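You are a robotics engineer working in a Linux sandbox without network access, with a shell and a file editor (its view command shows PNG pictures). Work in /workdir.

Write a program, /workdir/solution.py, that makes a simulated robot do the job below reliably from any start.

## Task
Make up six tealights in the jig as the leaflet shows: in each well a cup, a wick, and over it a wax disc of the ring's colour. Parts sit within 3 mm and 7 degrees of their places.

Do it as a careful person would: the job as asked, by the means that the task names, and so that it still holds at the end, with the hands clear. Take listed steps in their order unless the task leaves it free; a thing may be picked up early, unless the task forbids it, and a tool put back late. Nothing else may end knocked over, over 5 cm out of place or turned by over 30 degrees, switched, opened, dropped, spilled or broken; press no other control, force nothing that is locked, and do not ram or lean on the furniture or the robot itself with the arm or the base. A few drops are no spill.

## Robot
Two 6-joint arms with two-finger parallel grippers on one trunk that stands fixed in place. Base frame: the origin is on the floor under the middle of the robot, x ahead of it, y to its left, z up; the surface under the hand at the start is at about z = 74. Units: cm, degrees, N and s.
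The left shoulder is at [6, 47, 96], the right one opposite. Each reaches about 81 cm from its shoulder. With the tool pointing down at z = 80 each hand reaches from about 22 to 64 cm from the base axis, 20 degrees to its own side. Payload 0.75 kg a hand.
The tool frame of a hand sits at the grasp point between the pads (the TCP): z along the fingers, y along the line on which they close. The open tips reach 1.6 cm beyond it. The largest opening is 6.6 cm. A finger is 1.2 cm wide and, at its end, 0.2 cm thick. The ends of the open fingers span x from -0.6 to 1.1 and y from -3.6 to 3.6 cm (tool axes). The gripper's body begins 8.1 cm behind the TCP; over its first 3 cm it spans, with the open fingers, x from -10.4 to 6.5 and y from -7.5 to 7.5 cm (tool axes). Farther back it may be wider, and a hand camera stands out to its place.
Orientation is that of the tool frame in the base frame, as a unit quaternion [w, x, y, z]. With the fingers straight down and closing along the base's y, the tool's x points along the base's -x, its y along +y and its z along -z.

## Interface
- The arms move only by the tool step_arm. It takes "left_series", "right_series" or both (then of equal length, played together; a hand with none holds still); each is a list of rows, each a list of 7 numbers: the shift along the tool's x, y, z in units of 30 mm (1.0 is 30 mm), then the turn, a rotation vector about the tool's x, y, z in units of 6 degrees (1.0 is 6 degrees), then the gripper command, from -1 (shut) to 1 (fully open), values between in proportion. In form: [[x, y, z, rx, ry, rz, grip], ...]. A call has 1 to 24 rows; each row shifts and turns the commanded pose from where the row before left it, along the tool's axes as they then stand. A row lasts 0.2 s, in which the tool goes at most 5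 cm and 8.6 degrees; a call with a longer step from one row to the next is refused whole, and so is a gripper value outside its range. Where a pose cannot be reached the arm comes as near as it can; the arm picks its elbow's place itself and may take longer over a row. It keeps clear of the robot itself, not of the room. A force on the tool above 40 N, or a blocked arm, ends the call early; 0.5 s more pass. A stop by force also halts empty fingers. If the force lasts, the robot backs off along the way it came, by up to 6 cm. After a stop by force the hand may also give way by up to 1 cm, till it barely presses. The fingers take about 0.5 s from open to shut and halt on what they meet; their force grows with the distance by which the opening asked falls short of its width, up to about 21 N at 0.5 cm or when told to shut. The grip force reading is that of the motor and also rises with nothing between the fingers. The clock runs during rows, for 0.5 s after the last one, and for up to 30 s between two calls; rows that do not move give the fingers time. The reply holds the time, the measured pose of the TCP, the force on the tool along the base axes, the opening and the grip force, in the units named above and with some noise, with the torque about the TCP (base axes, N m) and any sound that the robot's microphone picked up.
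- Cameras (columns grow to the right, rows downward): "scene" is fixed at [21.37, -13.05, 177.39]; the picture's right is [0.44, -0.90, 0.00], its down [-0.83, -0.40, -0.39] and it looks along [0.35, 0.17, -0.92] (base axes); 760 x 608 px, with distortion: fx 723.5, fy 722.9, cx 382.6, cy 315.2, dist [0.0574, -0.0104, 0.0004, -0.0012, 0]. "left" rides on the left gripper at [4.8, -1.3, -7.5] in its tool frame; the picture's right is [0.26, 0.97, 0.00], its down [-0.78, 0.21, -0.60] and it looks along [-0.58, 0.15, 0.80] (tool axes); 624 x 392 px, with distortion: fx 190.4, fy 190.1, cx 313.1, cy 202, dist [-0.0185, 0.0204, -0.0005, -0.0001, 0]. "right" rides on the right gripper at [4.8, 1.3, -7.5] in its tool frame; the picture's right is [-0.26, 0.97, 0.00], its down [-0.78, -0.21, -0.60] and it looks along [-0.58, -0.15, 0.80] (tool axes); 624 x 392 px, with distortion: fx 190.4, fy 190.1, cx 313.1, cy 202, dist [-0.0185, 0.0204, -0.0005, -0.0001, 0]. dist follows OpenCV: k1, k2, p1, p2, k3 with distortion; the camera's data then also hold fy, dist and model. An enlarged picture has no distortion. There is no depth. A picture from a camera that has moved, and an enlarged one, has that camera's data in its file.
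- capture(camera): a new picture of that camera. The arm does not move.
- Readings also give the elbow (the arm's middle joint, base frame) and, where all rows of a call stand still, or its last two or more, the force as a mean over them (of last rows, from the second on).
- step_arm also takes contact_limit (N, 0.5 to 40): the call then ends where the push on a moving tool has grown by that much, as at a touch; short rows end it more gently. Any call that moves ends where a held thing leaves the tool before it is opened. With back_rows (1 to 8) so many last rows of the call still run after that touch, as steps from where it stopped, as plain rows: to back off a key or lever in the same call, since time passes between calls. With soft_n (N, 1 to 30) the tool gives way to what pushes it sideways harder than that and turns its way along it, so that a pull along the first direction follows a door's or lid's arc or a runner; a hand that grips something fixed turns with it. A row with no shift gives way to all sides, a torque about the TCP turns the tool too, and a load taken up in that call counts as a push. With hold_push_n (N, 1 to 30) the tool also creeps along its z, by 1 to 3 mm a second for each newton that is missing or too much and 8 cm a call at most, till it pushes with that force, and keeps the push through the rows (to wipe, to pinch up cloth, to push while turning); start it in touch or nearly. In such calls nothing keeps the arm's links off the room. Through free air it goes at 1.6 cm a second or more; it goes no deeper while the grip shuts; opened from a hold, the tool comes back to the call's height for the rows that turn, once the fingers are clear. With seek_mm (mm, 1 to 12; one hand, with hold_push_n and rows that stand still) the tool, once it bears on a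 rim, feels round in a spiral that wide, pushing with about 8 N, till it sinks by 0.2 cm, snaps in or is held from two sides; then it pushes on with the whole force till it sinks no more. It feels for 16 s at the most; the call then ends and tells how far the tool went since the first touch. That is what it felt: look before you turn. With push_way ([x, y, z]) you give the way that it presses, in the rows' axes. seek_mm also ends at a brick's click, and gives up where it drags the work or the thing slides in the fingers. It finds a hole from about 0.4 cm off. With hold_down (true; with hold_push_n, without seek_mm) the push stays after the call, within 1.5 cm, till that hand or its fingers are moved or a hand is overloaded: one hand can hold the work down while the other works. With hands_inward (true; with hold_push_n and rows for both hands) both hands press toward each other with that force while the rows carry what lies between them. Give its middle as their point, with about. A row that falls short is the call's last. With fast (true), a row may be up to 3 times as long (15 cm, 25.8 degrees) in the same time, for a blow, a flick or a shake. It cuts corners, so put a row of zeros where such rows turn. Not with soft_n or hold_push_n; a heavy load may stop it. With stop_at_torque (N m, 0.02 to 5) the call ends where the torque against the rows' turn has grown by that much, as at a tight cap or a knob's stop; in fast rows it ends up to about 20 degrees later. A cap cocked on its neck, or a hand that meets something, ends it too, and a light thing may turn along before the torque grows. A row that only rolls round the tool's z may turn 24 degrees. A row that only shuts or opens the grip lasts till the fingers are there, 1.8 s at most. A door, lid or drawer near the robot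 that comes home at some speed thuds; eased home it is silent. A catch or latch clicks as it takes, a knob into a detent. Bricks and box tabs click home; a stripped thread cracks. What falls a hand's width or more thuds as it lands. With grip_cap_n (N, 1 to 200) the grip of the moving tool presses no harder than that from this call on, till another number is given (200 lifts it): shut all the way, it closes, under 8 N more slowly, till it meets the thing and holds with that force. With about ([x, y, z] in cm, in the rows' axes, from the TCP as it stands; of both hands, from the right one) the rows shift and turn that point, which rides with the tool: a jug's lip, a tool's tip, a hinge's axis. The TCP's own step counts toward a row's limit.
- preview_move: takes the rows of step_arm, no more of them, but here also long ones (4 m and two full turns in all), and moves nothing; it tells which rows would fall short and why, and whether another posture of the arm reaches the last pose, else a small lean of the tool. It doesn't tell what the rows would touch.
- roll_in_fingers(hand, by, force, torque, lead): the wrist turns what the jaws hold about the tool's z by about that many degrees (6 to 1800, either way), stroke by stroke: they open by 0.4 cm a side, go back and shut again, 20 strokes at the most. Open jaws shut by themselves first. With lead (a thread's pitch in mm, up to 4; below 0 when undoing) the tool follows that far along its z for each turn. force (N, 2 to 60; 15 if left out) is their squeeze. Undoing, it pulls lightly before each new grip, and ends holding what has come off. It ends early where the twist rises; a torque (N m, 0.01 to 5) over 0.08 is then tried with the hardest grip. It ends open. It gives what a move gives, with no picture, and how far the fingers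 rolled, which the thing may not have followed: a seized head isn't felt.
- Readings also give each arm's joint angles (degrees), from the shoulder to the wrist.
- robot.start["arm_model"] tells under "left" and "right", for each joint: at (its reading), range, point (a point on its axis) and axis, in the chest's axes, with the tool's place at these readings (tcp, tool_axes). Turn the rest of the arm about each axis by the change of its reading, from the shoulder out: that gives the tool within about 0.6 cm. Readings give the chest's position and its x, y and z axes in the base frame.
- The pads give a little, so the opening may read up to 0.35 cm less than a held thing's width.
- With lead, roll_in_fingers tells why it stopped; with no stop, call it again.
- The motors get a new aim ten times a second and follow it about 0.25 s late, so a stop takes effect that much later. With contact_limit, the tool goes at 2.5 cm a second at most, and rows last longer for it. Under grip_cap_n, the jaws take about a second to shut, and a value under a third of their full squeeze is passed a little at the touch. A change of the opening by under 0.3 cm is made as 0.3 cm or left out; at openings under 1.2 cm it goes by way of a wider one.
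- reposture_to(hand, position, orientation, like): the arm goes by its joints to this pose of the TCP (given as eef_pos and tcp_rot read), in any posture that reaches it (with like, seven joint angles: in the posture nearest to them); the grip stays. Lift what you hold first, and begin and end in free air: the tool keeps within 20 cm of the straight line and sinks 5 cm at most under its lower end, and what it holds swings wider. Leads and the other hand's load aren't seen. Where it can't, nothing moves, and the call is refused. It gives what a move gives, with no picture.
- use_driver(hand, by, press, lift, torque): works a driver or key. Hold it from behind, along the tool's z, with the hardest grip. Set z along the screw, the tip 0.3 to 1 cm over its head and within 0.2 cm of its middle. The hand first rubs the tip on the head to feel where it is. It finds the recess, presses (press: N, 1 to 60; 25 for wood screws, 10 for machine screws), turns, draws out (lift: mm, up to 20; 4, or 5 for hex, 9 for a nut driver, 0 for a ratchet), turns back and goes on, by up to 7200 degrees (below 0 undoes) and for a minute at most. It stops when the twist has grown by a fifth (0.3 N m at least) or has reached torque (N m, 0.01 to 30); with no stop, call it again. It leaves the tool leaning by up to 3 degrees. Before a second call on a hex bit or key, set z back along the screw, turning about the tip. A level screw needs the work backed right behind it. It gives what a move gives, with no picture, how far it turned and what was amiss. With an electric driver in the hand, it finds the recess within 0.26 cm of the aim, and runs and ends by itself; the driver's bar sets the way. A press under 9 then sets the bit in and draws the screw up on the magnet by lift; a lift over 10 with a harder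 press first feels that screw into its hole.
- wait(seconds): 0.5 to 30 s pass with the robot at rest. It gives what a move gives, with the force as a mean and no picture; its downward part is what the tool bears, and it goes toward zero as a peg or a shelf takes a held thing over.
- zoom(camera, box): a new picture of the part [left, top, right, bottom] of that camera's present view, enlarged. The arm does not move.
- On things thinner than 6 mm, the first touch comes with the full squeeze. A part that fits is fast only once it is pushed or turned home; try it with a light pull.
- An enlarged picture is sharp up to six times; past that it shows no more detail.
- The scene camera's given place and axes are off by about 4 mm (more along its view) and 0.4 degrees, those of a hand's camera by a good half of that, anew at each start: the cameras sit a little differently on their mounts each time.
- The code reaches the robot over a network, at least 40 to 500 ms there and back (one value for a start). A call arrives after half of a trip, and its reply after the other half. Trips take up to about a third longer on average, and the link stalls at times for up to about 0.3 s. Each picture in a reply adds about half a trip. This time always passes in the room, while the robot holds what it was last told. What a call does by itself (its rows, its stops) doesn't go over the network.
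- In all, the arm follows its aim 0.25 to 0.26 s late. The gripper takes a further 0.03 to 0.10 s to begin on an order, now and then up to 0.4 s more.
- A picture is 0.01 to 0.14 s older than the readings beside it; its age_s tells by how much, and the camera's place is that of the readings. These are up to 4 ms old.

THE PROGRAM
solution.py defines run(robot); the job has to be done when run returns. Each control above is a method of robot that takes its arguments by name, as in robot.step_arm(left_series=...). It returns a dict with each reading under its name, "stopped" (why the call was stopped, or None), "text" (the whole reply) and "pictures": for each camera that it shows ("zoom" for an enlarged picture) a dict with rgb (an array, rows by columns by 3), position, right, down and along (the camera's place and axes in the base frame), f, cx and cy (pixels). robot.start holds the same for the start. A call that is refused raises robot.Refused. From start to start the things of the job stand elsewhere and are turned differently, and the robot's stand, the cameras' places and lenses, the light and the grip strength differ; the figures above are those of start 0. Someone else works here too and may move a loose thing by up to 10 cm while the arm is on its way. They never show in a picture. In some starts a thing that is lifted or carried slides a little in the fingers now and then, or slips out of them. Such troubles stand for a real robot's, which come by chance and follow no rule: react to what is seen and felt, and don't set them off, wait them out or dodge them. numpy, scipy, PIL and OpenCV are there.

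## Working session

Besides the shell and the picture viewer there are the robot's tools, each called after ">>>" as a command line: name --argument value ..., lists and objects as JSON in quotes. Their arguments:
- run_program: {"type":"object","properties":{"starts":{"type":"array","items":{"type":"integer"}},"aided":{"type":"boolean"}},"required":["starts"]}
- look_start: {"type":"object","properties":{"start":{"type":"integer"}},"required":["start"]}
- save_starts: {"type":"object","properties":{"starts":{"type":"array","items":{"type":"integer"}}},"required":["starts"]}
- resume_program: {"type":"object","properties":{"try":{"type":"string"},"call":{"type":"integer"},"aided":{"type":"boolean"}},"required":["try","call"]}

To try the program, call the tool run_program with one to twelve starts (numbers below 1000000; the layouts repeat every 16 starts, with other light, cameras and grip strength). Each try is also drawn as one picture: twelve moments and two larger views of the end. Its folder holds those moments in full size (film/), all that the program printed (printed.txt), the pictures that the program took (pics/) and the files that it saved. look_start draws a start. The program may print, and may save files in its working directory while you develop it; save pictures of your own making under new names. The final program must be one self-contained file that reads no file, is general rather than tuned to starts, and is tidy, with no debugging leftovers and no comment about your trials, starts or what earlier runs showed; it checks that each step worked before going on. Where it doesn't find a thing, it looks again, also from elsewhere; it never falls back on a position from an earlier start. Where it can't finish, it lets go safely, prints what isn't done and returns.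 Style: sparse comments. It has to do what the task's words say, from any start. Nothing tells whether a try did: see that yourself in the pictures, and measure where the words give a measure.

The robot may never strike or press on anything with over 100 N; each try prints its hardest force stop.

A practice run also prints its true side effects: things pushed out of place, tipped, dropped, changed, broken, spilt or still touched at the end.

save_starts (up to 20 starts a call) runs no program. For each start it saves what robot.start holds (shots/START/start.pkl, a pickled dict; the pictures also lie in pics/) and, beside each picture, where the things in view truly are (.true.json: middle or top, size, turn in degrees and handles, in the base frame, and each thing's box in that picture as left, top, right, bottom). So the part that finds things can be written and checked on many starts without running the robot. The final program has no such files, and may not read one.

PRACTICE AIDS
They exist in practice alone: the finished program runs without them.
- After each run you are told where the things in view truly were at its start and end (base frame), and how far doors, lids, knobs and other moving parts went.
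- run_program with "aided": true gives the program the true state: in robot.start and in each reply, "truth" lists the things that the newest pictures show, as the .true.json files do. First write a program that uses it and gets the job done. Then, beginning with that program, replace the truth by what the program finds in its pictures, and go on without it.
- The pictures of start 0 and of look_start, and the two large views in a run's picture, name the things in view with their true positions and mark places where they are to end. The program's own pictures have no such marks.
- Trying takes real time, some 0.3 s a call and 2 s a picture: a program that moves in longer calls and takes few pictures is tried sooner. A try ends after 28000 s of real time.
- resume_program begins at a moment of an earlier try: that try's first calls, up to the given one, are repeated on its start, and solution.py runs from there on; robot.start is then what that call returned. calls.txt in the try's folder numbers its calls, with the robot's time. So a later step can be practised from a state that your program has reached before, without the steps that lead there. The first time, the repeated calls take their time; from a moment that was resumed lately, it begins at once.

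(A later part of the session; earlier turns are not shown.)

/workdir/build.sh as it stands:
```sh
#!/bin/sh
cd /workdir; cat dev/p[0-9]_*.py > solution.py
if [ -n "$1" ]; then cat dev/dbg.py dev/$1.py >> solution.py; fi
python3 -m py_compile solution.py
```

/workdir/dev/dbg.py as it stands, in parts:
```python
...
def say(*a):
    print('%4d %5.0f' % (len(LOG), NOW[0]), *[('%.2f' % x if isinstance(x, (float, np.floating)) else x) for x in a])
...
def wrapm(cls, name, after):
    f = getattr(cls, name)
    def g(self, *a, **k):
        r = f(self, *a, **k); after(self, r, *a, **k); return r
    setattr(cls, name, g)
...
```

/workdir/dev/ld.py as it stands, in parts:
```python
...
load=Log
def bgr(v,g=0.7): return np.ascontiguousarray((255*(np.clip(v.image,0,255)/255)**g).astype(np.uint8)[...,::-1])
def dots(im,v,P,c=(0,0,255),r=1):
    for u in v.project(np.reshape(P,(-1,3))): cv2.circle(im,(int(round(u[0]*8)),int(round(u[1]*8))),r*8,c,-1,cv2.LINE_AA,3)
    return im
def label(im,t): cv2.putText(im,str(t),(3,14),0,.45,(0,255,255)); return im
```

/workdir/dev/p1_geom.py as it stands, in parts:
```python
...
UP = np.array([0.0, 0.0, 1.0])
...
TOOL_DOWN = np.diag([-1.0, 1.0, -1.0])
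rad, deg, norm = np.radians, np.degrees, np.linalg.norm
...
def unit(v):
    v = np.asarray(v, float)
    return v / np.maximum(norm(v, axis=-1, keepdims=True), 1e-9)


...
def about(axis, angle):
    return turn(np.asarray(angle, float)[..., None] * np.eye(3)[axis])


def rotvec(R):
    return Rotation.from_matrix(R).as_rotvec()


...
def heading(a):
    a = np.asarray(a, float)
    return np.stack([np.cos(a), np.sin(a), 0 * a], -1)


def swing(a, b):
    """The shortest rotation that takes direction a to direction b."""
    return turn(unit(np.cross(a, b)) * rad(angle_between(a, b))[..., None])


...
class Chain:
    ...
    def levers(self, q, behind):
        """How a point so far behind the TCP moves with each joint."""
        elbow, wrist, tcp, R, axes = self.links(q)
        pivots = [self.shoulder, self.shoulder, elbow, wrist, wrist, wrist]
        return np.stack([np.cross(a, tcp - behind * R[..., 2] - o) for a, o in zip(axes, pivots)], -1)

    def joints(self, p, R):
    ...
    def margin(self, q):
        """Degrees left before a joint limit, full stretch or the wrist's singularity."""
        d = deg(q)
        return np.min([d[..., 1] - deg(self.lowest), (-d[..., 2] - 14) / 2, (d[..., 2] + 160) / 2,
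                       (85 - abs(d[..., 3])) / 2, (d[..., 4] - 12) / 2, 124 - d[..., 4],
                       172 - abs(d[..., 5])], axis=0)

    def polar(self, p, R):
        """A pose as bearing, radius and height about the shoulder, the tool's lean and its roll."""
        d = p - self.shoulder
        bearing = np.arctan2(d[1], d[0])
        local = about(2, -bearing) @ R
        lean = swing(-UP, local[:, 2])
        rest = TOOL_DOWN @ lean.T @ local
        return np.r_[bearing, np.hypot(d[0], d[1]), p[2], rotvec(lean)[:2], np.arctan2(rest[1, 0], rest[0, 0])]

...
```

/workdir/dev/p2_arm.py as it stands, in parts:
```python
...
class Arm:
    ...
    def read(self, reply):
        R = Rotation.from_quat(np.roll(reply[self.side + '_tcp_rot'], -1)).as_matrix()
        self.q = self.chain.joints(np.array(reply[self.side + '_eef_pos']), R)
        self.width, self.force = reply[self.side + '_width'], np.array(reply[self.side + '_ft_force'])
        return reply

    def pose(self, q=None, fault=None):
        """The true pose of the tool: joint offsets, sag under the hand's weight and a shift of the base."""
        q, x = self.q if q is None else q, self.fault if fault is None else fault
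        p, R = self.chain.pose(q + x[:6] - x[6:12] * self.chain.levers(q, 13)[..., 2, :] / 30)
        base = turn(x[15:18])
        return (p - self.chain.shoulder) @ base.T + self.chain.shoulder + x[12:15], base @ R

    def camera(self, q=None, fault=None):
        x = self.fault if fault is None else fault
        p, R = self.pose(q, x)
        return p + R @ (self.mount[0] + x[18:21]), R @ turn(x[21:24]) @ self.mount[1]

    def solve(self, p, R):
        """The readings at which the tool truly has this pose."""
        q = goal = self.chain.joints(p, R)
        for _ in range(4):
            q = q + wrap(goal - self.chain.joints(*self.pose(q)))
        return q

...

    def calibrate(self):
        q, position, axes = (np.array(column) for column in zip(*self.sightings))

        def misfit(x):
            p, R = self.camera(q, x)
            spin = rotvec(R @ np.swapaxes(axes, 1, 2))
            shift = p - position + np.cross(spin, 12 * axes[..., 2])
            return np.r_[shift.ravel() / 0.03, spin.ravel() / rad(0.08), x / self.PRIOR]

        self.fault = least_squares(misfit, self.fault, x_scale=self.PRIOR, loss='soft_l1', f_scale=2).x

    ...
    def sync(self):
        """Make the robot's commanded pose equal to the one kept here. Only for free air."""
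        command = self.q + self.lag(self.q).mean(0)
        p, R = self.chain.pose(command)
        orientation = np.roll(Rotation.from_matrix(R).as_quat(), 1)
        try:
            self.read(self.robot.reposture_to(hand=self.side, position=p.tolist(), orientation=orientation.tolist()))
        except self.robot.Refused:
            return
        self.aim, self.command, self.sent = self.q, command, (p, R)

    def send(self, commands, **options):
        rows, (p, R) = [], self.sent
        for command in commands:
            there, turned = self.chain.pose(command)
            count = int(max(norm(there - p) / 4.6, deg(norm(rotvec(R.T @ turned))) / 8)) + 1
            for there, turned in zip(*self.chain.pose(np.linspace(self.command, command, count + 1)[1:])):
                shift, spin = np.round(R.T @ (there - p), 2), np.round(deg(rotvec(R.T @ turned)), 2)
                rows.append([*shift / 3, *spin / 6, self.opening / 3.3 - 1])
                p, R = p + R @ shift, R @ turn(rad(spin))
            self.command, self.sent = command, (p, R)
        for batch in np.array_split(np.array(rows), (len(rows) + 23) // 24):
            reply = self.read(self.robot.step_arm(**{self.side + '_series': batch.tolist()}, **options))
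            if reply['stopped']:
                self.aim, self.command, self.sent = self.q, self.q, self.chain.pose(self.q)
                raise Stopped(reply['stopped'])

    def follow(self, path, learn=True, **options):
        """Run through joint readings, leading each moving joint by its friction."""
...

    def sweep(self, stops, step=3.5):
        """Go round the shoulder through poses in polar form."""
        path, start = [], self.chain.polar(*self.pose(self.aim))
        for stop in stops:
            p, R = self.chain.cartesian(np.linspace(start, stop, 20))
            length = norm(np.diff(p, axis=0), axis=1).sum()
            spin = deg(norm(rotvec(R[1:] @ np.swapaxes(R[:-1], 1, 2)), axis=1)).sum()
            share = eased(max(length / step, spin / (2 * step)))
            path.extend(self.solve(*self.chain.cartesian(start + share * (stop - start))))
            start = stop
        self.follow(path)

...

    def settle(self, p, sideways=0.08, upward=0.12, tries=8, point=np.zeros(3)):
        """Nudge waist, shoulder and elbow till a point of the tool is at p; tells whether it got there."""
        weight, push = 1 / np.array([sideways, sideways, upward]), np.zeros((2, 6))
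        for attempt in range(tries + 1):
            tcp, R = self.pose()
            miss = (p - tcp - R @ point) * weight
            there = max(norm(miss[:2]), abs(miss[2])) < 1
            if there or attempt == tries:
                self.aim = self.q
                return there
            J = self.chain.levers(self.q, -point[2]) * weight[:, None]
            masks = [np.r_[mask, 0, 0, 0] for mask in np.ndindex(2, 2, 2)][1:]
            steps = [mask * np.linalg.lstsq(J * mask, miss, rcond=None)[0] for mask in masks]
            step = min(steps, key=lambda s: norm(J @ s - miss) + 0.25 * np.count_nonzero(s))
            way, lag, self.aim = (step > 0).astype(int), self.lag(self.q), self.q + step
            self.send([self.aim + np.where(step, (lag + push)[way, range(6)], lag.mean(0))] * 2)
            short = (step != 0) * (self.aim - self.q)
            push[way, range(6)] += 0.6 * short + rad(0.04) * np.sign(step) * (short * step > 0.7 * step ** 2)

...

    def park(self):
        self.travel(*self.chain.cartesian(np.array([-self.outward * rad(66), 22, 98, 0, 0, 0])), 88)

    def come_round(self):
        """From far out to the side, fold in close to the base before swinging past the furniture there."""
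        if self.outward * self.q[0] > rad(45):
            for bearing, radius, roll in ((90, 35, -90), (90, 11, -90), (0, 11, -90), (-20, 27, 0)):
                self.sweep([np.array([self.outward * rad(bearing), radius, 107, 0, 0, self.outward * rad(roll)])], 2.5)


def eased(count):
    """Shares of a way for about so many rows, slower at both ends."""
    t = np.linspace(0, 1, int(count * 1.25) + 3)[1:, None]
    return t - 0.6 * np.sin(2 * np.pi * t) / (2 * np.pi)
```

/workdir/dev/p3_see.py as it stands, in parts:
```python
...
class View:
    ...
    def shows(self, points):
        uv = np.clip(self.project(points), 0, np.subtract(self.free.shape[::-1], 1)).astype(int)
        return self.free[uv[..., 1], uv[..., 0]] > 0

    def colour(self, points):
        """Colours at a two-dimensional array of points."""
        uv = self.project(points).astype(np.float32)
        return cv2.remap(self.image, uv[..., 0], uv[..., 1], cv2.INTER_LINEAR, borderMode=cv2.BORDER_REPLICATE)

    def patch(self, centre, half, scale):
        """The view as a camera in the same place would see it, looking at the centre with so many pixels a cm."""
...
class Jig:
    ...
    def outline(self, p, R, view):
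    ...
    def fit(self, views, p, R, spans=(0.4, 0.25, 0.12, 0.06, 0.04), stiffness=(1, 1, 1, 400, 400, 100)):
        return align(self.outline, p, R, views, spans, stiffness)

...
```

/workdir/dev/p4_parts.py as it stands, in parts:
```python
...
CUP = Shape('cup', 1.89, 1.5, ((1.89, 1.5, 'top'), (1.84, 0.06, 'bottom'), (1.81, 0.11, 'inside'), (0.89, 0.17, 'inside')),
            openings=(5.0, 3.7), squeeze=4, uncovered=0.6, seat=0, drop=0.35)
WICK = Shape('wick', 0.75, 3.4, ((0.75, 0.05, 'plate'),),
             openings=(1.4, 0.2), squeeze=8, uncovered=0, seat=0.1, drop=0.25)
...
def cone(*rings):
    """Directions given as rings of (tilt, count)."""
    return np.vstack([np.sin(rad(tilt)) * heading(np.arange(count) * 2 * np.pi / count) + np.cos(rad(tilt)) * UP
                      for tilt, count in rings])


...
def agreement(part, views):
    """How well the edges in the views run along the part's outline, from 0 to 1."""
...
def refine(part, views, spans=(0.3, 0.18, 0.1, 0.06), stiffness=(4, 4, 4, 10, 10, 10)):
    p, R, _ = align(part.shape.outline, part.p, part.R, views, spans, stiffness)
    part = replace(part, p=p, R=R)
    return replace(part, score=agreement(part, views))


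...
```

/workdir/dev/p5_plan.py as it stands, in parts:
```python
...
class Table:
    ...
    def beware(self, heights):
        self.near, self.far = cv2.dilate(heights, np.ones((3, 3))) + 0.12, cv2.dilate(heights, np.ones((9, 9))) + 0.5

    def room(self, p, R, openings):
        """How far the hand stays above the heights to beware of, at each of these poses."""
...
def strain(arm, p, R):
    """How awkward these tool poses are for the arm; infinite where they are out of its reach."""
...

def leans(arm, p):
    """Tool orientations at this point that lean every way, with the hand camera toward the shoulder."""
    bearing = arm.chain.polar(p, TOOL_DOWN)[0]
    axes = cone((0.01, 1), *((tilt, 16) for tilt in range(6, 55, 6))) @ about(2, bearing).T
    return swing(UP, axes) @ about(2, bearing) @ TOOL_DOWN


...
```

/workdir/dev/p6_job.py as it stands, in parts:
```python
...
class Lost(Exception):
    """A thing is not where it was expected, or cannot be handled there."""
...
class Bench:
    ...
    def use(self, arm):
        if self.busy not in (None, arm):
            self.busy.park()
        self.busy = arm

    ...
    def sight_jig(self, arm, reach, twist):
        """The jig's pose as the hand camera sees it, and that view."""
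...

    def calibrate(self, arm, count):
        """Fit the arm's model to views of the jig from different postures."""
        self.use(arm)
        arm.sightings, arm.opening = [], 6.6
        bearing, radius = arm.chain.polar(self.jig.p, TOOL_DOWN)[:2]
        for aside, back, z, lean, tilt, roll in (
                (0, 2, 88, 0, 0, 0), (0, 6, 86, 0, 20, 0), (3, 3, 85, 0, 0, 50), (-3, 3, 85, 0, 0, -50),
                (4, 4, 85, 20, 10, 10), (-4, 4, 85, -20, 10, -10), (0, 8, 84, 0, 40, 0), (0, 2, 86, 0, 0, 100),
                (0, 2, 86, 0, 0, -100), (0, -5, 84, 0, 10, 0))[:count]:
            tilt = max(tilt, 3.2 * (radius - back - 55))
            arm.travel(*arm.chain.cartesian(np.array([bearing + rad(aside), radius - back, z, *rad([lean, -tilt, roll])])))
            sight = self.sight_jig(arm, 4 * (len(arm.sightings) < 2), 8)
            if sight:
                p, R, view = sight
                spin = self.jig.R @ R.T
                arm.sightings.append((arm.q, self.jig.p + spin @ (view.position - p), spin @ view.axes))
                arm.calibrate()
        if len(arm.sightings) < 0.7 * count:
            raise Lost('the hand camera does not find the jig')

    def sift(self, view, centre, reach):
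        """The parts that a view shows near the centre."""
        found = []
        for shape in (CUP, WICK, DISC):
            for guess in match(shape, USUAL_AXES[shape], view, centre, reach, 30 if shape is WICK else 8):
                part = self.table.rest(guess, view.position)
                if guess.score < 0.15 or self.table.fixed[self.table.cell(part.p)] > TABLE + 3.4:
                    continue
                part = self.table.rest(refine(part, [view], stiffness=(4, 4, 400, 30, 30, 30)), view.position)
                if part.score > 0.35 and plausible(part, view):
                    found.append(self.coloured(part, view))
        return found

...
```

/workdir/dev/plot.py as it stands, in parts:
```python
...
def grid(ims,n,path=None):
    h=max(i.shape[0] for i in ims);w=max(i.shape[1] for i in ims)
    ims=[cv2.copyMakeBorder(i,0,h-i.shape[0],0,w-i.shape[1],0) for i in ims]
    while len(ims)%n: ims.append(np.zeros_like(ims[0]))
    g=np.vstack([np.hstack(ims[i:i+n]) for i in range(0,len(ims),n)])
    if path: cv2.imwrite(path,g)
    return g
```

View /workdir/start0/pics/000_scene.png

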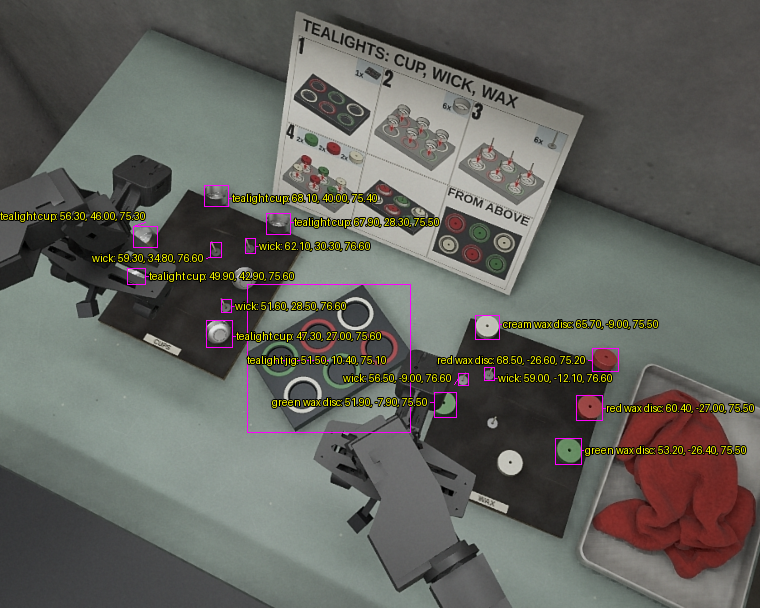

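```bash
cd /workdir && python3 - <<'EOF'
import re
def sub(f, a, b):
    s=open(f).read(); assert s.count(a)==1,(f,a,s.count(a)); open(f,'w').write(s.replace(a,b))
def cut(f, a, b, new):
    s=open(f).read(); i=s.index(a); j=s.index(b,i) if b else len(s); open(f,'w').write(s[:i]+new+s[j:])
sub('dev/p1_geom.py', "(85 - abs(d[..., 3])) / 2, (d[..., 4] - 12) / 2, 124 - d[..., 4],\n                       172 - abs(d[..., 5])]", "(115 - abs(d[..., 3])) / 2, (d[..., 4] - 14) / 2, 124 - d[..., 4],\n                       165 - abs(d[..., 5])]")
cut('dev/p1_geom.py', "    def polar(", None, '''    def station(self, bearing, radius, height, roll=0):
        """The joint angles with the tool pointing down at this place about the shoulder."""
        p = self.shoulder * [1, 1, 0] + radius * heading(rad(bearing)) + height * UP
        return self.joints(p, about(2, rad(bearing)) @ TOOL_DOWN @ about(2, rad(roll)))
''')
cut('dev/p2_arm.py', "    def sweep(", "    def settle(", '''    def raised(self, q, height):
        """The joint angles with the shoulder lifted till the TCP is at least that high."""
        for _ in range(2):
            lift = np.maximum(height - self.pose(q)[0][..., 2], 0) / self.chain.levers(q, 0)[..., 2, 1]
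            q = q + lift[..., None] * np.eye(6)[1]
        return q

    def sweep(self, stops, step=3.5):
        """Turn the joints evenly from stop to stop, without letting the tool dip."""
        path, start = [], self.aim
        for stop in stops:
            p, R = self.pose(np.linspace(start, stop, 20))
            length = norm(np.diff(p, axis=0), axis=1).sum()
            spin = deg(norm(rotvec(R[1:] @ np.swapaxes(R[:-1], 1, 2)), axis=1)).sum()
            share = eased(max(length / step, spin / (2 * step)))
            path.extend(self.raised(start + share * (stop - start), p[0, 2] + share[:, 0] * (p[-1, 2] - p[0, 2])))
            start = stop
        self.follow(path)

    def travel(self, p, R, height=84.0):
        """Rise to the height, swing round and come down on the pose."""
        ends = self.aim, self.solve(p, R)
        self.sweep([self.raised(q, height) for q in ends if self.pose(q)[0][2] < height - 0.3] + [ends[1]])

''')
cut('dev/p2_arm.py', "    def park(", "def eased(", '''    def park(self):
        self.travel(*self.pose(self.chain.station(-self.outward * 66, 22, 98)), 88)

    def come_round(self):
        """From far out to the side, fold in close to the base before swinging past the furniture there."""
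        if self.outward * self.q[0] > rad(45):
            for bearing, radius, roll in ((90, 35, -90), (90, 11, -90), (0, 11, -90), (-20, 27, 0)):
                self.sweep([self.chain.station(self.outward * bearing, radius, 107, self.outward * roll)], 2.5)


''')
sub('dev/p2_arm.py', "            count = int(max(norm(there - p) / 4.6, deg(norm(rotvec(R.T @ turned))) / 8)) + 1\n",
 "            angle = max(norm(rotvec(R.T @ turned)), *abs(command - self.command))\n            count = int(max(norm(there - p) / 4.6, deg(angle) / 8)) + 1\n")
sub('dev/p2_arm.py', "        self.width, self.force = reply[self.side + '_width'], np.array(reply[self.side + '_ft_force'])\n",
 "        self.width, self.posture = reply[self.side + '_width'], list(reply[self.side + '_joint angles'])\n")
sub('dev/p2_arm.py', "            self.read(self.robot.reposture_to(hand=self.side, position=p.tolist(), orientation=orientation.tolist()))\n",
 "            self.read(self.robot.reposture_to(hand=self.side, position=p.tolist(), orientation=orientation.tolist(),\n                                              like=self.posture))\n")
sub('dev/p5_plan.py', "    bearing = arm.chain.polar(p, TOOL_DOWN)[0]\n    axes = cone((0.01, 1), *((tilt, 16) for tilt in range(6, 55, 6))) @ about(2, bearing).T\n    return swing(UP, axes) @ about(2, bearing) @ TOOL_DOWN\n",
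 "    bearing = about(2, arm.chain.joints(p, TOOL_DOWN)[0])\n    return bearing @ swing(UP, cone((0.01, 1), *((tilt, 16) for tilt in range(6, most + 1, 6)))) @ TOOL_DOWN\n")
sub('dev/p5_plan.py', "def leans(arm, p):", "def leans(arm, p, most=54):")
cut('dev/p6_job.py', "    def calibrate(", "    def sift(", '''    def calibrate(self, arm, count):
        """Fit the arm's model to views of the jig from postures that differ widely."""
        self.use(arm)
        self.beware()
        arm.sightings, arm.opening = [], 6.6
        R = (leans(arm, self.jig.p, 36)[:, None] @ about(2, rad([-90, -45, 0, 45, 90]))).reshape(-1, 3, 3)
        p = self.jig.p - 10 * R[..., 2]
        cost = np.where(self.table.room(p, R, [6.6]) > 3, strain(arm, p, R), np.inf)
        q, k = arm.solve(p, R) * [2, 2, 2, 1, 1, 0.5], cost.argmin()
        novelty = np.where(cost < cost[k] + 0.25 * count, np.inf, 0)
        for _ in range(count):
            arm.travel(p[k], R[k])
            sight = self.sight_jig(arm, 4 if len(arm.sightings) < 3 else 2, 8)
            if sight:
                place, axes, view = sight
                spin = self.jig.R @ axes.T
                arm.sightings.append((arm.q, self.jig.p + spin @ (view.position - place), spin @ view.axes))
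                arm.calibrate()
            novelty = np.minimum(novelty, norm(q - q[k], axis=1))
            k = novelty.argmax()
        if len(arm.sightings) < 0.7 * count:
            raise Lost('the hand camera does not find the jig')

''')
s=open('dev/dbg.py').read()
s+='''    def cal(s, r):
        q, position, axes = (np.array(c) for c in zip(*s.sightings)); p, R = s.camera(q); spin = rotvec(R @ np.swapaxes(axes, 1, 2))
        shift = p - position + np.cross(spin, 12 * axes[..., 2])
        say('cal', s.side, len(q), deg(q[-1]).round(), 'rms mm %.2f deg %.2f' % (10 * shift.std(), deg(spin.std())))
    wrapm(Arm, 'calibrate', cal)
'''
open('dev/dbg.py','w').write(s)
EOF
grep -n "polar\|cartesian\|\.force" dev/p*.py; ./build.sh e13
```

```text
dev/p3_see.py:82:    def edges(self, points, normals, span, polarity=None):
dev/p3_see.py:88:        if polarity is None:
dev/p3_see.py:92:            contrast = np.maximum((value[:, 4:] - value[:, :-4]) * polarity[:, None], 0)
dev/p3_see.py:109:            points, tangents, polarity = outline(p, R, view)
dev/p3_see.py:112:                offset, contrast = view.edges(points, normals, span, polarity)
dev/p3_see.py:174:        polarity = np.broadcast_to([[1], [-1]], points.shape[:-1]).ravel()
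dev/p3_see.py:176:        return points.reshape(-1, 3)[seen], tangents[seen], polarity[seen]
```

>>> run_program --starts '[4]' --aided true

```text
start 4: the program ran to its end; ended at 414 s after 216 calls; force stops 0; side effects: none; picture: runs/020_start4/film.png
truly, at the start (base frame, cm): tealight jig middle [46.2, -2.8, 75.1], turned -2.0 degrees; tealight cup middle [48.0, 40.9, 75.4], turned 144.0 degrees; wick middle [68.6, 37.9, 75.7], turned 162.0 degrees; cream wax disc middle [54.7, -23.2, 75.5], turned -88.0 degrees; tealight cup middle [47.3, 29.0, 75.6], turned 90.0 degrees; wick middle [62.8, 16.6, 75.7], turned 167.0 degrees; red wax disc middle [46.2, -17.4, 75.5], turned -167.0 degrees; tealight cup middle [47.3, 22.0, 75.6], turned 90.0 degrees; wick middle [59.3, 34.1, 76.6], turned 164.0 degrees; green wax disc middle [58.7, -30.1, 75.5], turned 114.0 degrees; tealight cup middle [64.2, 34.3, 75.6], turned 73.0 degrees; wick middle [62.5, -25.5, 76.6], turned -175.0 degrees; red wax disc middle [67.3, -32.3, 75.5], turned -131.0 degrees; tealight cup middle [60.0, 28.1, 75.6], turned -16.0 degrees; wick middle [48.8, -29.6, 76.6], turned -155.0 degrees; green wax disc middle [52.6, -14.8, 75.5], turned 112.0 degrees
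truly, at the end (base frame, cm): tealight jig middle [34.4, -0.5, 75.1], turned 8.0 degrees; tealight cup middle [27.4, 1.8, 76.3], turned 14.0 degrees; wick middle [68.6, 37.9, 75.7], turned 162.0 degrees; cream wax disc middle [54.7, -23.2, 75.5], turned -88.0 degrees; tealight cup middle [33.9, 2.7, 76.3], turned 49.0 degrees; wick middle [62.8, 16.6, 75.7], turned 167.0 degrees; red wax disc middle [46.2, -17.4, 75.5], turned -167.0 degrees; tealight cup middle [47.3, 22.0, 75.6], turned 90.0 degrees; wick middle [28.5, 2.0, 77.5], turned 62.0 degrees; green wax disc middle [58.7, -30.1, 75.5], turned 114.0 degrees; tealight cup middle [64.2, 34.3, 75.6], turned 73.0 degrees; wick middle [62.5, -25.5, 76.6], turned -175.0 degrees; red wax disc middle [67.3, -32.3, 75.5], turned -131.0 degrees; tealight cup middle [60.0, 28.1, 75.6], turned -16.0 degrees; wick middle [27.4, 1.8, 77.4], turned -112.0 degrees; green wax disc middle [52.6, -14.8, 75.5], turned 112.0 degrees
.69 75.38] t0@-71 s0.77> hover -0.23
  61   289 seated 1 <cup [27.06  1.69 75.38] t0@-71 s0.77> off [ 0.07 -0.03 -0.21]
  62   294   ident <cup [46.87 28.96 74.89] t2@-86 s0.68> hover -0.09
  63   294   grasp left tilt 2 beta 0 [-0.    0.    2.25] q [-24.  43. -83.   2.  50.  -4.] room [0.5]
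  64   296   ident <cup [46.91 28.91 74.73] t1@-104 s0.70> hover -0.20
  65   296   grasp left tilt 1 beta 0 [-0.    0.    2.25] q [-23.  43. -84.   0.  49.   0.] room [0.52]
  65   302     settle True [-0.37  0.1  -0.16] (0.1, 0.06, 5)
  66   307   held [-0.13  0.03  2.22] beta 4 d [-0.08  0.03 -0.02] 4.0 deg s0.51 w 3.59
  68   311   jig d [-0.02 -0.01 -0.01] 0.04 deg q0.59
  69   311   held [-0.19  0.06  2.18] beta 1 d [-0.06  0.03 -0.03] 2.5 deg s0.57 w 3.59
  70   314     settle True [0.04 0.5  0.24] (0.06, 0.15)
  70   316     settle True [0.27 0.07 0.09] (0.12, 0.1)
  72   322   ident <cup [33.57  2.54 75.39] t1@-147 s0.72> hover -0.25
  73   322 seated 3 <cup [33.57  2.54 75.39] t1@-147 s0.72> off [ 0.05 -0.11 -0.19]
  74   332   ident <wick [ 48.32 -29.56  74.9 ] t1@-112 s0.77> hover -0.01
  75   332   grasp right tilt 1 beta 0 [ 0.1 -0.   3.6] q [ 21.  43. -80.   3.  53.  -3.] room [1.87]
  76   334   ident <wick [ 48.32 -29.56  74.88] t1@-114 s0.77> hover -0.03
  77   334   grasp right tilt 1 beta 0 [ 0.1 -0.   3.6] q [ 21.  43. -80.   4.  53.  -1.] room [1.87]
  77   341     settle True [0.29 0.32 0.57] (0.1, 0.06, 5)
  78   344   held [0.11 0.   3.66] beta 0 d [-0.02  0.    0.  ] 0.4 deg s0.60 w 0.11
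  80   350   jig d [ 0.05  0.04 -0.01] -0.03 deg q0.50
  81   350   held [ 0.13 -0.    3.67] beta 0 d [ 0.02 -0.01  0.01] 0.3 deg s0.55 w 0.11
  82   352     settle True [-0.79 -1.74 -1.73] (0.3, 0.5)
  82   360     settle True [ 0.16  0.03 -0.43] (0.04, 0.08)
  84   366 EXC Lost('no wick there')
  85   381   ident <wick [58.81 34.06 74.9 ] t1@125 s0.77> hover -0.01
  86   381   grasp left tilt 1 beta 0 [0.1 0.  3.6] q [-13.  28. -51.  -2.  66.  -5.] room [1.87]
  87   383   ident <wick [58.86 34.02 74.76] t0@117 s0.78> hover -0.14
  88   383   grasp left tilt 0 beta 0 [0.1 0.  3.6] q [-13.  28. -51.  -1.  67. -13.] room [1.88]
  88   390     settle True [-0.83  0.28 -0.11] (0.1, 0.06, 5)
  89   393   held [-0.05  0.03  3.58] beta 1 d [-0.02  0.03 -0.01] 0.5 deg s0.66 w 0.15
  91   400   jig d [-0.01 -0.02  0.02] 0.07 deg q0.47
  92   400 EXC Lost('the wick is not in the fingers')
  92   404 EXC Lost('no disc in sight')
  92   407 EXC Lost('no disc in sight')
```

```bash
cd /workdir && head -45 runs/020_start4/printed.txt
```

```text
  22    39 cal right 1 [ 48.  37. -54.   0.  61.  -0.] rms mm 0.00 deg 0.00
  24    46 cal right 2 [ 49.  22. -24.  -3.  86.   2.] rms mm 0.19 deg 0.02
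  25    50 cal right 3 [ 32.  41. -72.  47.  48.   2.] rms mm 0.16 deg 0.02
  25    68 stroke [37.34  0.72 76.2 ] [-1.    0.03] 6.00 True from [45.83 -2.85 76.2 ] -1.80
  26    86 stroke [31.37  0.6  76.23] [-0.96  0.3 ] 6.00 True from [40.16 -2.66 76.23] 5.34
  27    88 True [33.99 -0.67 76.23] 8.07
  30    96 cal right 1 [ 57.  42. -62.   3.  64.  -1.] rms mm 0.00 deg 0.00
  31   100 cal right 2 [  67.   57. -101.  -51.   23.   55.] rms mm 0.04 deg 0.01
  32   105 cal right 3 [  47.   56. -101.   57.   24.  -58.] rms mm 0.06 deg 0.02
  33   110 cal right 4 [  49.   21.  -25.   18.   96. -100.] rms mm 0.05 deg 0.02
  34   121 cal right 5 [ 66.  21. -26. -13.  95.  97.] rms mm 0.06 deg 0.02
  35   131 cal right 6 [ 75.  24. -39. -31.  88. -68.] rms mm 0.07 deg 0.03
  36   141 cal right 7 [ 39.  23. -36.  37.  90.  66.] rms mm 0.10 deg 0.03
  37   145 cal right 8 [ 73.  40. -67. -31.  64. 120.] rms mm 0.11 deg 0.03
  38   158 cal right 9 [  41.   39.  -65.   36.   66. -122.] rms mm 0.11 deg 0.03
  39   161 cal right 10 [ 63.  53. -87. -16.  37. -72.] rms mm 0.11 deg 0.03
  40   170 cal left 1 [-60.  39. -58.   0.  65.  -0.] rms mm 0.00 deg 0.00
  41   175 cal left 2 [ -69.   55.  -98.   50.   24. -101.] rms mm 0.03 deg 0.01
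  42   184 cal left 3 [-49.  55. -99. -54.  24.  98.] rms mm 0.10 deg 0.02
  43   194 cal left 4 [ -77.   21.  -34.   34.   89. -114.] rms mm 0.12 deg 0.05
  44   207 cal left 5 [-41.  20. -32. -35.  91. 108.] rms mm 0.13 deg 0.04
  45   217 cal left 6 [-41.  21. -33. -35.  90. -71.] rms mm 0.16 deg 0.05
  46   227 cal left 7 [-76.  21. -34.  33.  89.  66.] rms mm 0.17 deg 0.05
  47   231 cal left 8 [-67.  54. -92.  30.  29.  55.] rms mm 0.18 deg 0.05
  48   241 cal left 9 [-51.  53. -92. -33.  29. -60.] rms mm 0.18 deg 0.05
  49   245 cal left 10 [ -74.   38.  -63.   32.   65. -123.] rms mm 0.19 deg 0.05
  50   252   ident <cup [47.57 40.52 74.7 ] t23@90 s0.64> hover -0.03
  51   252   grasp left tilt 23 beta 0 [-0.   -0.    2.25] q [  4.  45. -92. -33.  48. -27.] room [0.33]
  52   256   ident <cup [47.59 40.52 74.49] t21@90 s0.62> hover -0.21
  53   256   grasp left tilt 21 beta 0 [-0.   -0.    2.25] q [  3.  45. -92. -31.  47. -29.] room [0.35]
  53   261     settle True [-0.91  0.36 -0.39] (0.1, 0.06, 5)
  54   266   held [-0.    0.04  2.29] beta 1 d [0.03 0.04 0.06] 1.7 deg s0.63 w 3.55
  56   274   jig d [ 0.01 -0.02 -0.01] -0.02 deg q0.49
  57   274   held [-0.02  0.05  2.3 ] beta 1 d [-0.02  0.01  0.01] 1.4 deg s0.59 w 3.55
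  58   281     settle True [-0.07  0.59 -0.3 ] (0.06, 0.15)
  58   283     settle True [ 0.35 -0.37  0.41] (0.12, 0.1)
  60   289   ident <cup [27.06  1.69 75.38] t0@-71 s0.77> hover -0.23
  61   289 seated 1 <cup [27.06  1.69 75.38] t0@-71 s0.77> off [ 0.07 -0.03 -0.21]
  62   294   ident <cup [46.87 28.96 74.89] t2@-86 s0.68> hover -0.09
  63   294   grasp left tilt 2 beta 0 [-0.    0.    2.25] q [-24.  43. -83.   2.  50.  -4.] room [0.5]
  64   296   ident <cup [46.91 28.91 74.73] t1@-104 s0.70> hover -0.20
  65   296   grasp left tilt 1 beta 0 [-0.    0.    2.25] q [-23.  43. -84.   0.  49.   0.] room [0.52]
  65   302     settle True [-0.37  0.1  -0.16] (0.1, 0.06, 5)
  66   307   held [-0.13  0.03  2.22] beta 4 d [-0.08  0.03 -0.02] 4.0 deg s0.51 w 3.59
  68   311   jig d [-0.02 -0.01 -0.01] 0.04 deg q0.59
```

```bash
cd /workdir && cat dev/plot.py && cat > /tmp/a.py <<'EOF'
exec(open('/workdir/dev/ld.py').read())
L=load('020_start4')
print([(i,x[0]) for i,x in enumerate(L.L) if i>=48])
ims=[]
for i in [52,54,56,57,59,60]:
    pass
EOF
python3 /tmp/a.py
```

```text
import numpy as np, cv2
COL=[(200,60,0),(0,0,220),(0,150,0),(150,0,150),(0,150,200),(80,80,80)]
def panel(series,title='',w=500,h=300,lines=True):
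    im=np.full((h,w,3),255,np.uint8)
    X=np.concatenate([np.asarray(s[0],float) for s in series]);Y=np.concatenate([np.asarray(s[1],float) for s in series])
    x0,x1,y0,y1=X.min(),X.max()+1e-9,Y.min(),Y.max()+1e-9
    f=lambda x,y:(int(45+(x-x0)/(x1-x0)*(w-55)),int(h-20-(y-y0)/(y1-y0)*(h-40)))
    for v in np.linspace(y0,y1,5):
        cv2.line(im,f(x0,v),f(x1,v),(225,225,225)); cv2.putText(im,'%.2f'%v,(0,f(x0,v)[1]+4),0,0.38,(0,0,0))
    for v in np.linspace(x0,x1,5):
        cv2.line(im,f(v,y0),f(v,y1),(225,225,225)); cv2.putText(im,'%.2f'%v,(f(v,y0)[0]-25,h-5),0,0.38,(0,0,0))
    for k,s in enumerate(series):
        P=[f(x,y) for x,y in zip(s[0],s[1])]
        for i,p in enumerate(P):
            cv2.circle(im,p,2,COL[k%6],-1)
            if i and lines: cv2.line(im,P[i-1],p,COL[k%6],1,cv2.LINE_AA)
    cv2.putText(im,title,(50,13),0,0.45,(0,0,0))
    return im
def grid(ims,n,path=None):
    h=max(i.shape[0] for i in ims);w=max(i.shape[1] for i in ims)
    ims=[cv2.copyMakeBorder(i,0,h-i.shape[0],0,w-i.shape[1],0) for i in ims]
    while len(ims)%n: ims.append(np.zeros_like(ims[0]))
    g=np.vstack([np.hstack(ims[i:i+n]) for i in range(0,len(ims),n)])
    if path: cv2.imwrite(path,g)
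    return g
[(48, 'look'), (49, 'look'), (50, 'ident'), (51, 'look'), (52, 'ident'), (53, 'look'), (54, 'held'), (55, 'look'), (56, 'look'), (57, 'held'), (58, 'look'), (59, 'look'), (60, 'ident'), (61, 'look'), (62, 'ident'), (63, 'look'), (64, 'ident'), (65, 'look'), (66, 'held'), (67, 'look'), (68, 'look'), (69, 'held'), (70, 'look'), (71, 'look'), (72, 'ident'), (73, 'look'), (74, 'ident'), (75, 'look'), (76, 'ident'), (77, 'look'), (78, 'held'), (79, 'look'), (80, 'look'), (81, 'held'), (82, 'look'), (83, 'look'), (84, 'look'), (85, 'ident'), (86, 'look'), (87, 'ident'), (88, 'look'), (89, 'held'), (90, 'look'), (91, 'look'), (92, 'scene'), (93, 'end')]
```

```bash
cd /workdir && cat >> dev/ld.py <<'EOF'
def show(L,items,path,n=4,half=2.8,scale=62,raw=False):
    """items: (look index, part index or Part or None)"""
    ims=[]
    for i,j in items:
        v=L[i]['v']; part=L[j]['part'] if isinstance(j,int) else j
        if isinstance(part,Part): pv=v.patch(part.middle,half,scale)
        else: pv=v.patch(part,half,scale)
        im=bgr(pv); im[pv.free==0]=(im[pv.free==0]*0.75).astype(np.uint8)
        if isinstance(part,Part) and not raw: dots(im,pv,part.shape.outline(part.p,part.R,pv)[0])
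        ims.append(label(im,'%d %s'%(i,'%.2f'%agreement(part,[v]) if isinstance(part,Part) else '')))
    grid(ims,n,path)
EOF
cat > /tmp/a.py <<'EOF'
exec(open('/workdir/dev/ld.py').read())
L=load('020_start4')
w=np.array([27.1,1.7,77.0])
show(L,[(49,52),(51,52),(53,54),(56,57),(58,60),(59,60),(65,66),(68,69),(75,76),(77,78),(80,81),(82,w),(83,w),(88,89),(91,L[91]['tool'][0]+np.array([0,0,-1.8])),(93,w)],'/tmp/o.png')
EOF
python3 /tmp/a.py
```

```text
(no output)
```

View /tmp/o.png

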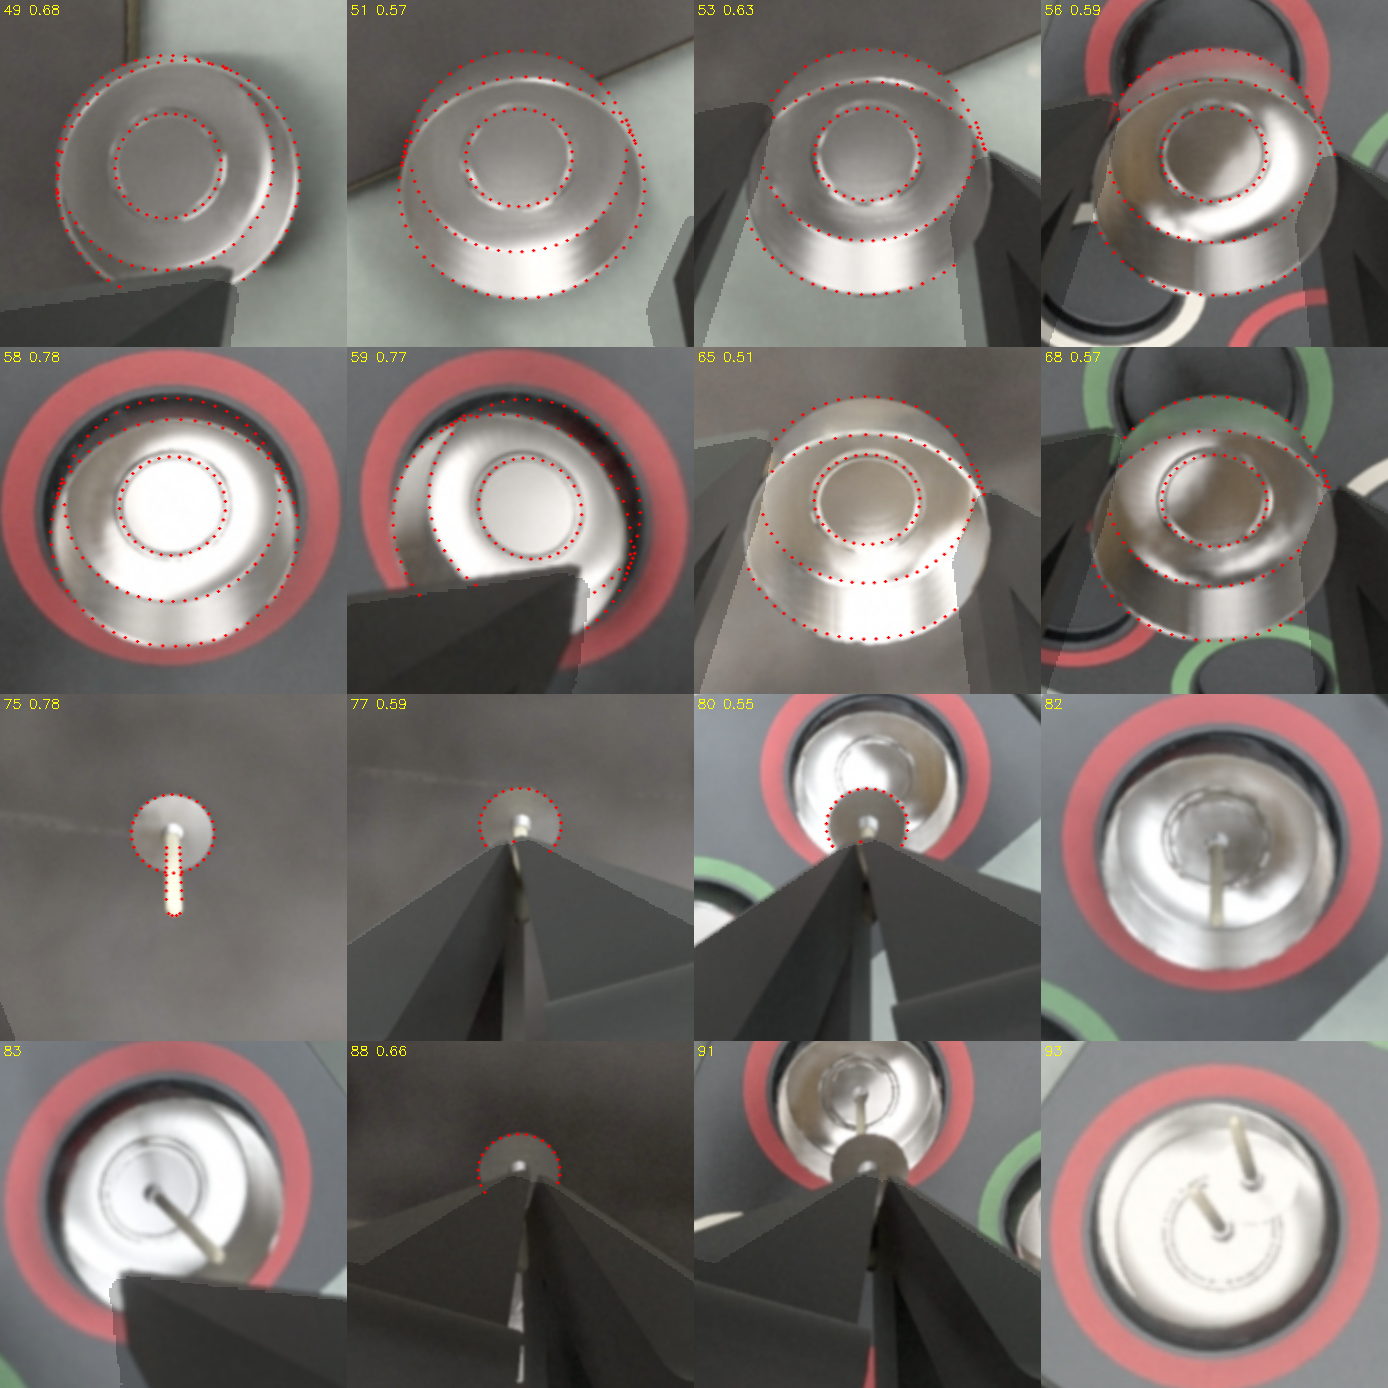

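```bash
cd /workdir && cat > /tmp/a.py <<'EOF'
exec(open('/workdir/dev/ld.py').read())
L=load('020_start4')
jig=Jig()
p0=np.array([33.99,-0.67,76.2]); R0=about(2,rad(8.07))
for i in [48,55,58,59,67,70,71,79,82,83,90]:
    v=L[i]['v']
    p,R,q=jig.fit([v],p0,R0,stiffness=(1,1,1,1e7,1e7,1e5))
    w=(p+Jig.WELLS@R.T)
    k=3 if i in(67,70,71) else 1
    print(i,L[i]['side'],p,'%.2f'%deg(rotvec(R)[2]),'%.2f'%q,w[k],v.position,v.f)
for pair,k in (((58,59),1),((70,71),3),((82,83),1)):
    p,R,q=jig.fit([L[i]['v'] for i in pair],p0,R0,stiffness=(1,1,1,1e7,1e7,1e5)); print(pair,(p+Jig.WELLS@R.T)[k],q)
for pair,j in (((58,59),60),((70,71),72),((49,51),52),((61,63),64),((73,75),76),((84,86),87)):
    part=L[j]['part']
    print(part,[refine(part,[L[i]['v']],stiffness=(4,4,4,10,10,10)) for i in pair])
EOF
python3 /tmp/a.py
```

```text
48 left [33.95 -0.62 76.24] 8.08 0.55 [26.95  1.72 76.24] [22.28 -5.29 89.51] 364.7
55 left [33.99 -0.62 76.18] 8.05 0.39 [26.99  1.72 76.18] [24.09  6.34 89.68] 311.3
58 left [34.   -0.62 76.22] 8.07 0.64 [27.    1.73 76.22] [24.25  6.03 88.82] 422.9
59 left [33.99 -0.64 76.18] 8.08 0.57 [27.    1.7  76.18] [28.64  7.09 88.77] 308.0
67 left [33.97 -0.63 76.19] 8.08 0.46 [33.5   2.64 76.19] [29.54  6.78 89.33] 307.5
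70 left [33.96 -0.65 76.21] 8.05 0.65 [33.5   2.62 76.21] [30.1   6.84 88.81] 412.0
71 left [33.98 -0.64 76.2 ] 8.11 0.58 [33.52  2.62 76.2 ] [34.18  8.62 88.62] 303.8
79 right [34.01 -0.59 76.18] 8.02 0.47 [27.02  1.76 76.18] [24.19 -2.26 90.6 ] 316.5
82 right [34.   -0.57 76.21] 8.05 0.60 [27.    1.77 76.21] [24.03 -1.81 89.33] 381.4
83 right [34.   -0.58 76.2 ] 8.06 0.50 [27.    1.76 76.2 ] [28.08 -3.81 89.22] 301.7
90 left [34.   -0.61 76.2 ] 8.12 0.37 [27.    1.72 76.2 ] [24.11  5.62 91.23] 316.3
(58, 59) [27.    1.72 76.21] 0.5582796976253689
(70, 71) [33.51  2.62 76.2 ] 0.5728030648161118
(82, 83) [27.    1.77 76.21] 0.5222365240940673
<cup [27.06  1.69 75.38] t0@-71 s0.77> [<cup [27.09  1.65 75.29] t1@83 s0.77>, <cup [26.99  1.66 75.16] t1@-101 s0.78>]
<cup [33.57  2.54 75.39] t1@-147 s0.72> [<cup [33.57  2.52 75.37] t1@-158 s0.68>, <cup [33.61  2.52 75.42] t3@177 s0.75>]
<cup [47.59 40.52 74.49] t21@90 s0.62> [<cup [47.61 40.49 74.43] t21@91 s0.66>, <cup [47.61 40.54 74.35] t21@89 s0.61>]
<cup [46.91 28.91 74.73] t1@-104 s0.70> [<cup [46.92 28.86 74.61] t1@-127 s0.71>, <cup [46.94 28.92 74.66] t0@-154 s0.70>]
<wick [ 48.32 -29.56  74.88] t1@-114 s0.77> [<wick [ 48.34 -29.52  74.77] t0@-103 s0.77>, <wick [ 48.41 -29.56  74.62] t0@-45 s0.79>]
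<wick [58.86 34.02 74.76] t0@117 s0.78> [<wick [58.93 33.95 74.54] t0@-1 s0.76>, <wick [58.95 34.04 74.51] t0@25 s0.80>]
```

```bash
cd /workdir && cat >> dev/ld.py <<'EOF'
def rh_map(items,rs,hs):
    """edge strength along circles (r,h) about the part's axis; items: (view, p, R)"""
    out=np.zeros((len(hs),len(rs))); ang=np.linspace(0,2*np.pi,90,endpoint=False)
    for v,p,R in items:
        o=heading(ang)@R.T; t=heading(ang+np.pi/2)@R.T
        for a,h in enumerate(hs):
            P=p+h*R[:,2]+rs[:,None,None]*o
            n=unit(np.cross(P-v.position,t))
            c=norm(v.colour(P+0.015*n)-v.colour(P-0.015*n),axis=-1); c=c/(c+20)
            out[a]+=(c*v.shows(P)).mean(1)
    return out/len(items)
def rh_show(M,rs,hs,k=4):
    im=cv2.resize((255*(M-M.min())/np.ptp(M)).astype(np.uint8),None,fx=k,fy=k,interpolation=cv2.INTER_CUBIC); im=cv2.cvtColor(im,8)[::-1].copy()
    from scipy.ndimage import maximum_filter
    pk=np.argwhere((M==maximum_filter(M,9))&(M>M.min()+0.45*np.ptp(M)))
    for a,b in pk: cv2.putText(im,'%.2f,%.2f'%(rs[b],hs[a]),(max(0,b*k-70),max(10,im.shape[0]-a*k-6)),0,.4,(0,255,255))
    print([(round(rs[b],3),round(hs[a],2),round(M[a,b],2)) for a,b in pk])
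    return im
EOF
cat > /tmp/a.py <<'EOF'
exec(open('/workdir/dev/ld.py').read())
L=load('020_start4')
import dataclasses
CUP.radius=1.85; CUP.circles=((1.85, 1.5, 'top'), (1.81, 0.06, 'bottom'), (1.77, 0.11, 'inside'), (0.87, 0.17, 'inside'))
items=[]
for pair,j in (((58,59),60),((70,71),72),((49,51),52),((61,63),64)):
    vs=[L[i]['v'] for i in pair]
    part=refine(L[j]['part'],vs); print(part)
    items+=[(v,part.p,part.R) for v in vs]
rs=np.arange(0.6,2.1,0.01); hs=np.arange(-0.3,1.8,0.02)
a=rh_show(rh_map(items,rs,hs),rs,hs)
items=[]
WICK.radius=0.73; WICK.circles=((0.73,0.05,'plate'),)
for pair,j in (((73,75),76),((84,86),87)):
    vs=[L[i]['v'] for i in pair]
    part=refine(L[j]['part'],vs); print(part,[refine(part,[v]) for v in vs])
    items+=[(v,part.p,part.R) for v in vs]
rs=np.arange(0.,1.0,0.01); hs=np.arange(-0.5,1.6,0.02)
b=rh_show(rh_map(items,rs,hs),rs,hs)
grid([a,b],2,'/tmp/o.png')
EOF
python3 /tmp/a.py
```

```text
<cup [27.05  1.74 75.47] t1@134 s0.78>
<cup [33.55  2.56 75.51] t2@135 s0.70>
<cup [47.58 40.53 74.62] t20@89 s0.63>
<cup [46.88 28.92 74.86] t1@-173 s0.71>
[(np.float64(0.96), np.float64(-0.02), np.float64(0.46)), (np.float64(1.81), np.float64(0.0), np.float64(0.42)), (np.float64(0.92), np.float64(0.12), np.float64(0.48)), (np.float64(0.8), np.float64(0.14), np.float64(0.5)), (np.float64(1.0), np.float64(0.16), np.float64(0.45)), (np.float64(0.88), np.float64(0.22), np.float64(0.49)), (np.float64(1.71), np.float64(0.28), np.float64(0.38)), (np.float64(1.66), np.float64(0.4), np.float64(0.38)), (np.float64(1.58), np.float64(0.52), np.float64(0.37)), (np.float64(1.44), np.float64(0.82), np.float64(0.32)), (np.float64(1.85), np.float64(1.5), np.float64(0.6))]
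<wick [ 48.31 -29.57  74.91] t0@-118 s0.77> [<wick [ 48.3  -29.61  75.06] t1@-111 s0.77>, <wick [ 48.31 -29.58  74.91] t1@-133 s0.78>]
<wick [58.84 34.04 74.82] t0@143 s0.78> [<wick [58.84 34.04 74.84] t1@127 s0.77>, <wick [58.85 34.04 74.8 ] t0@160 s0.79>]
[(np.float64(0.0), np.float64(-0.5), np.float64(0.62)), (np.float64(0.08), np.float64(-0.3), np.float64(0.62)), (np.float64(0.0), np.float64(-0.1), np.float64(0.61)), (np.float64(0.19), np.float64(0.04), np.float64(0.52)), (np.float64(0.73), np.float64(0.06), np.float64(0.74)), (np.float64(0.12), np.float64(0.46), np.float64(0.54)), (np.float64(0.12), np.float64(0.88), np.float64(0.47)), (np.float64(0.12), np.float64(1.16), np.float64(0.47)), (np.float64(0.13), np.float64(1.58), np.float64(0.49))]
```

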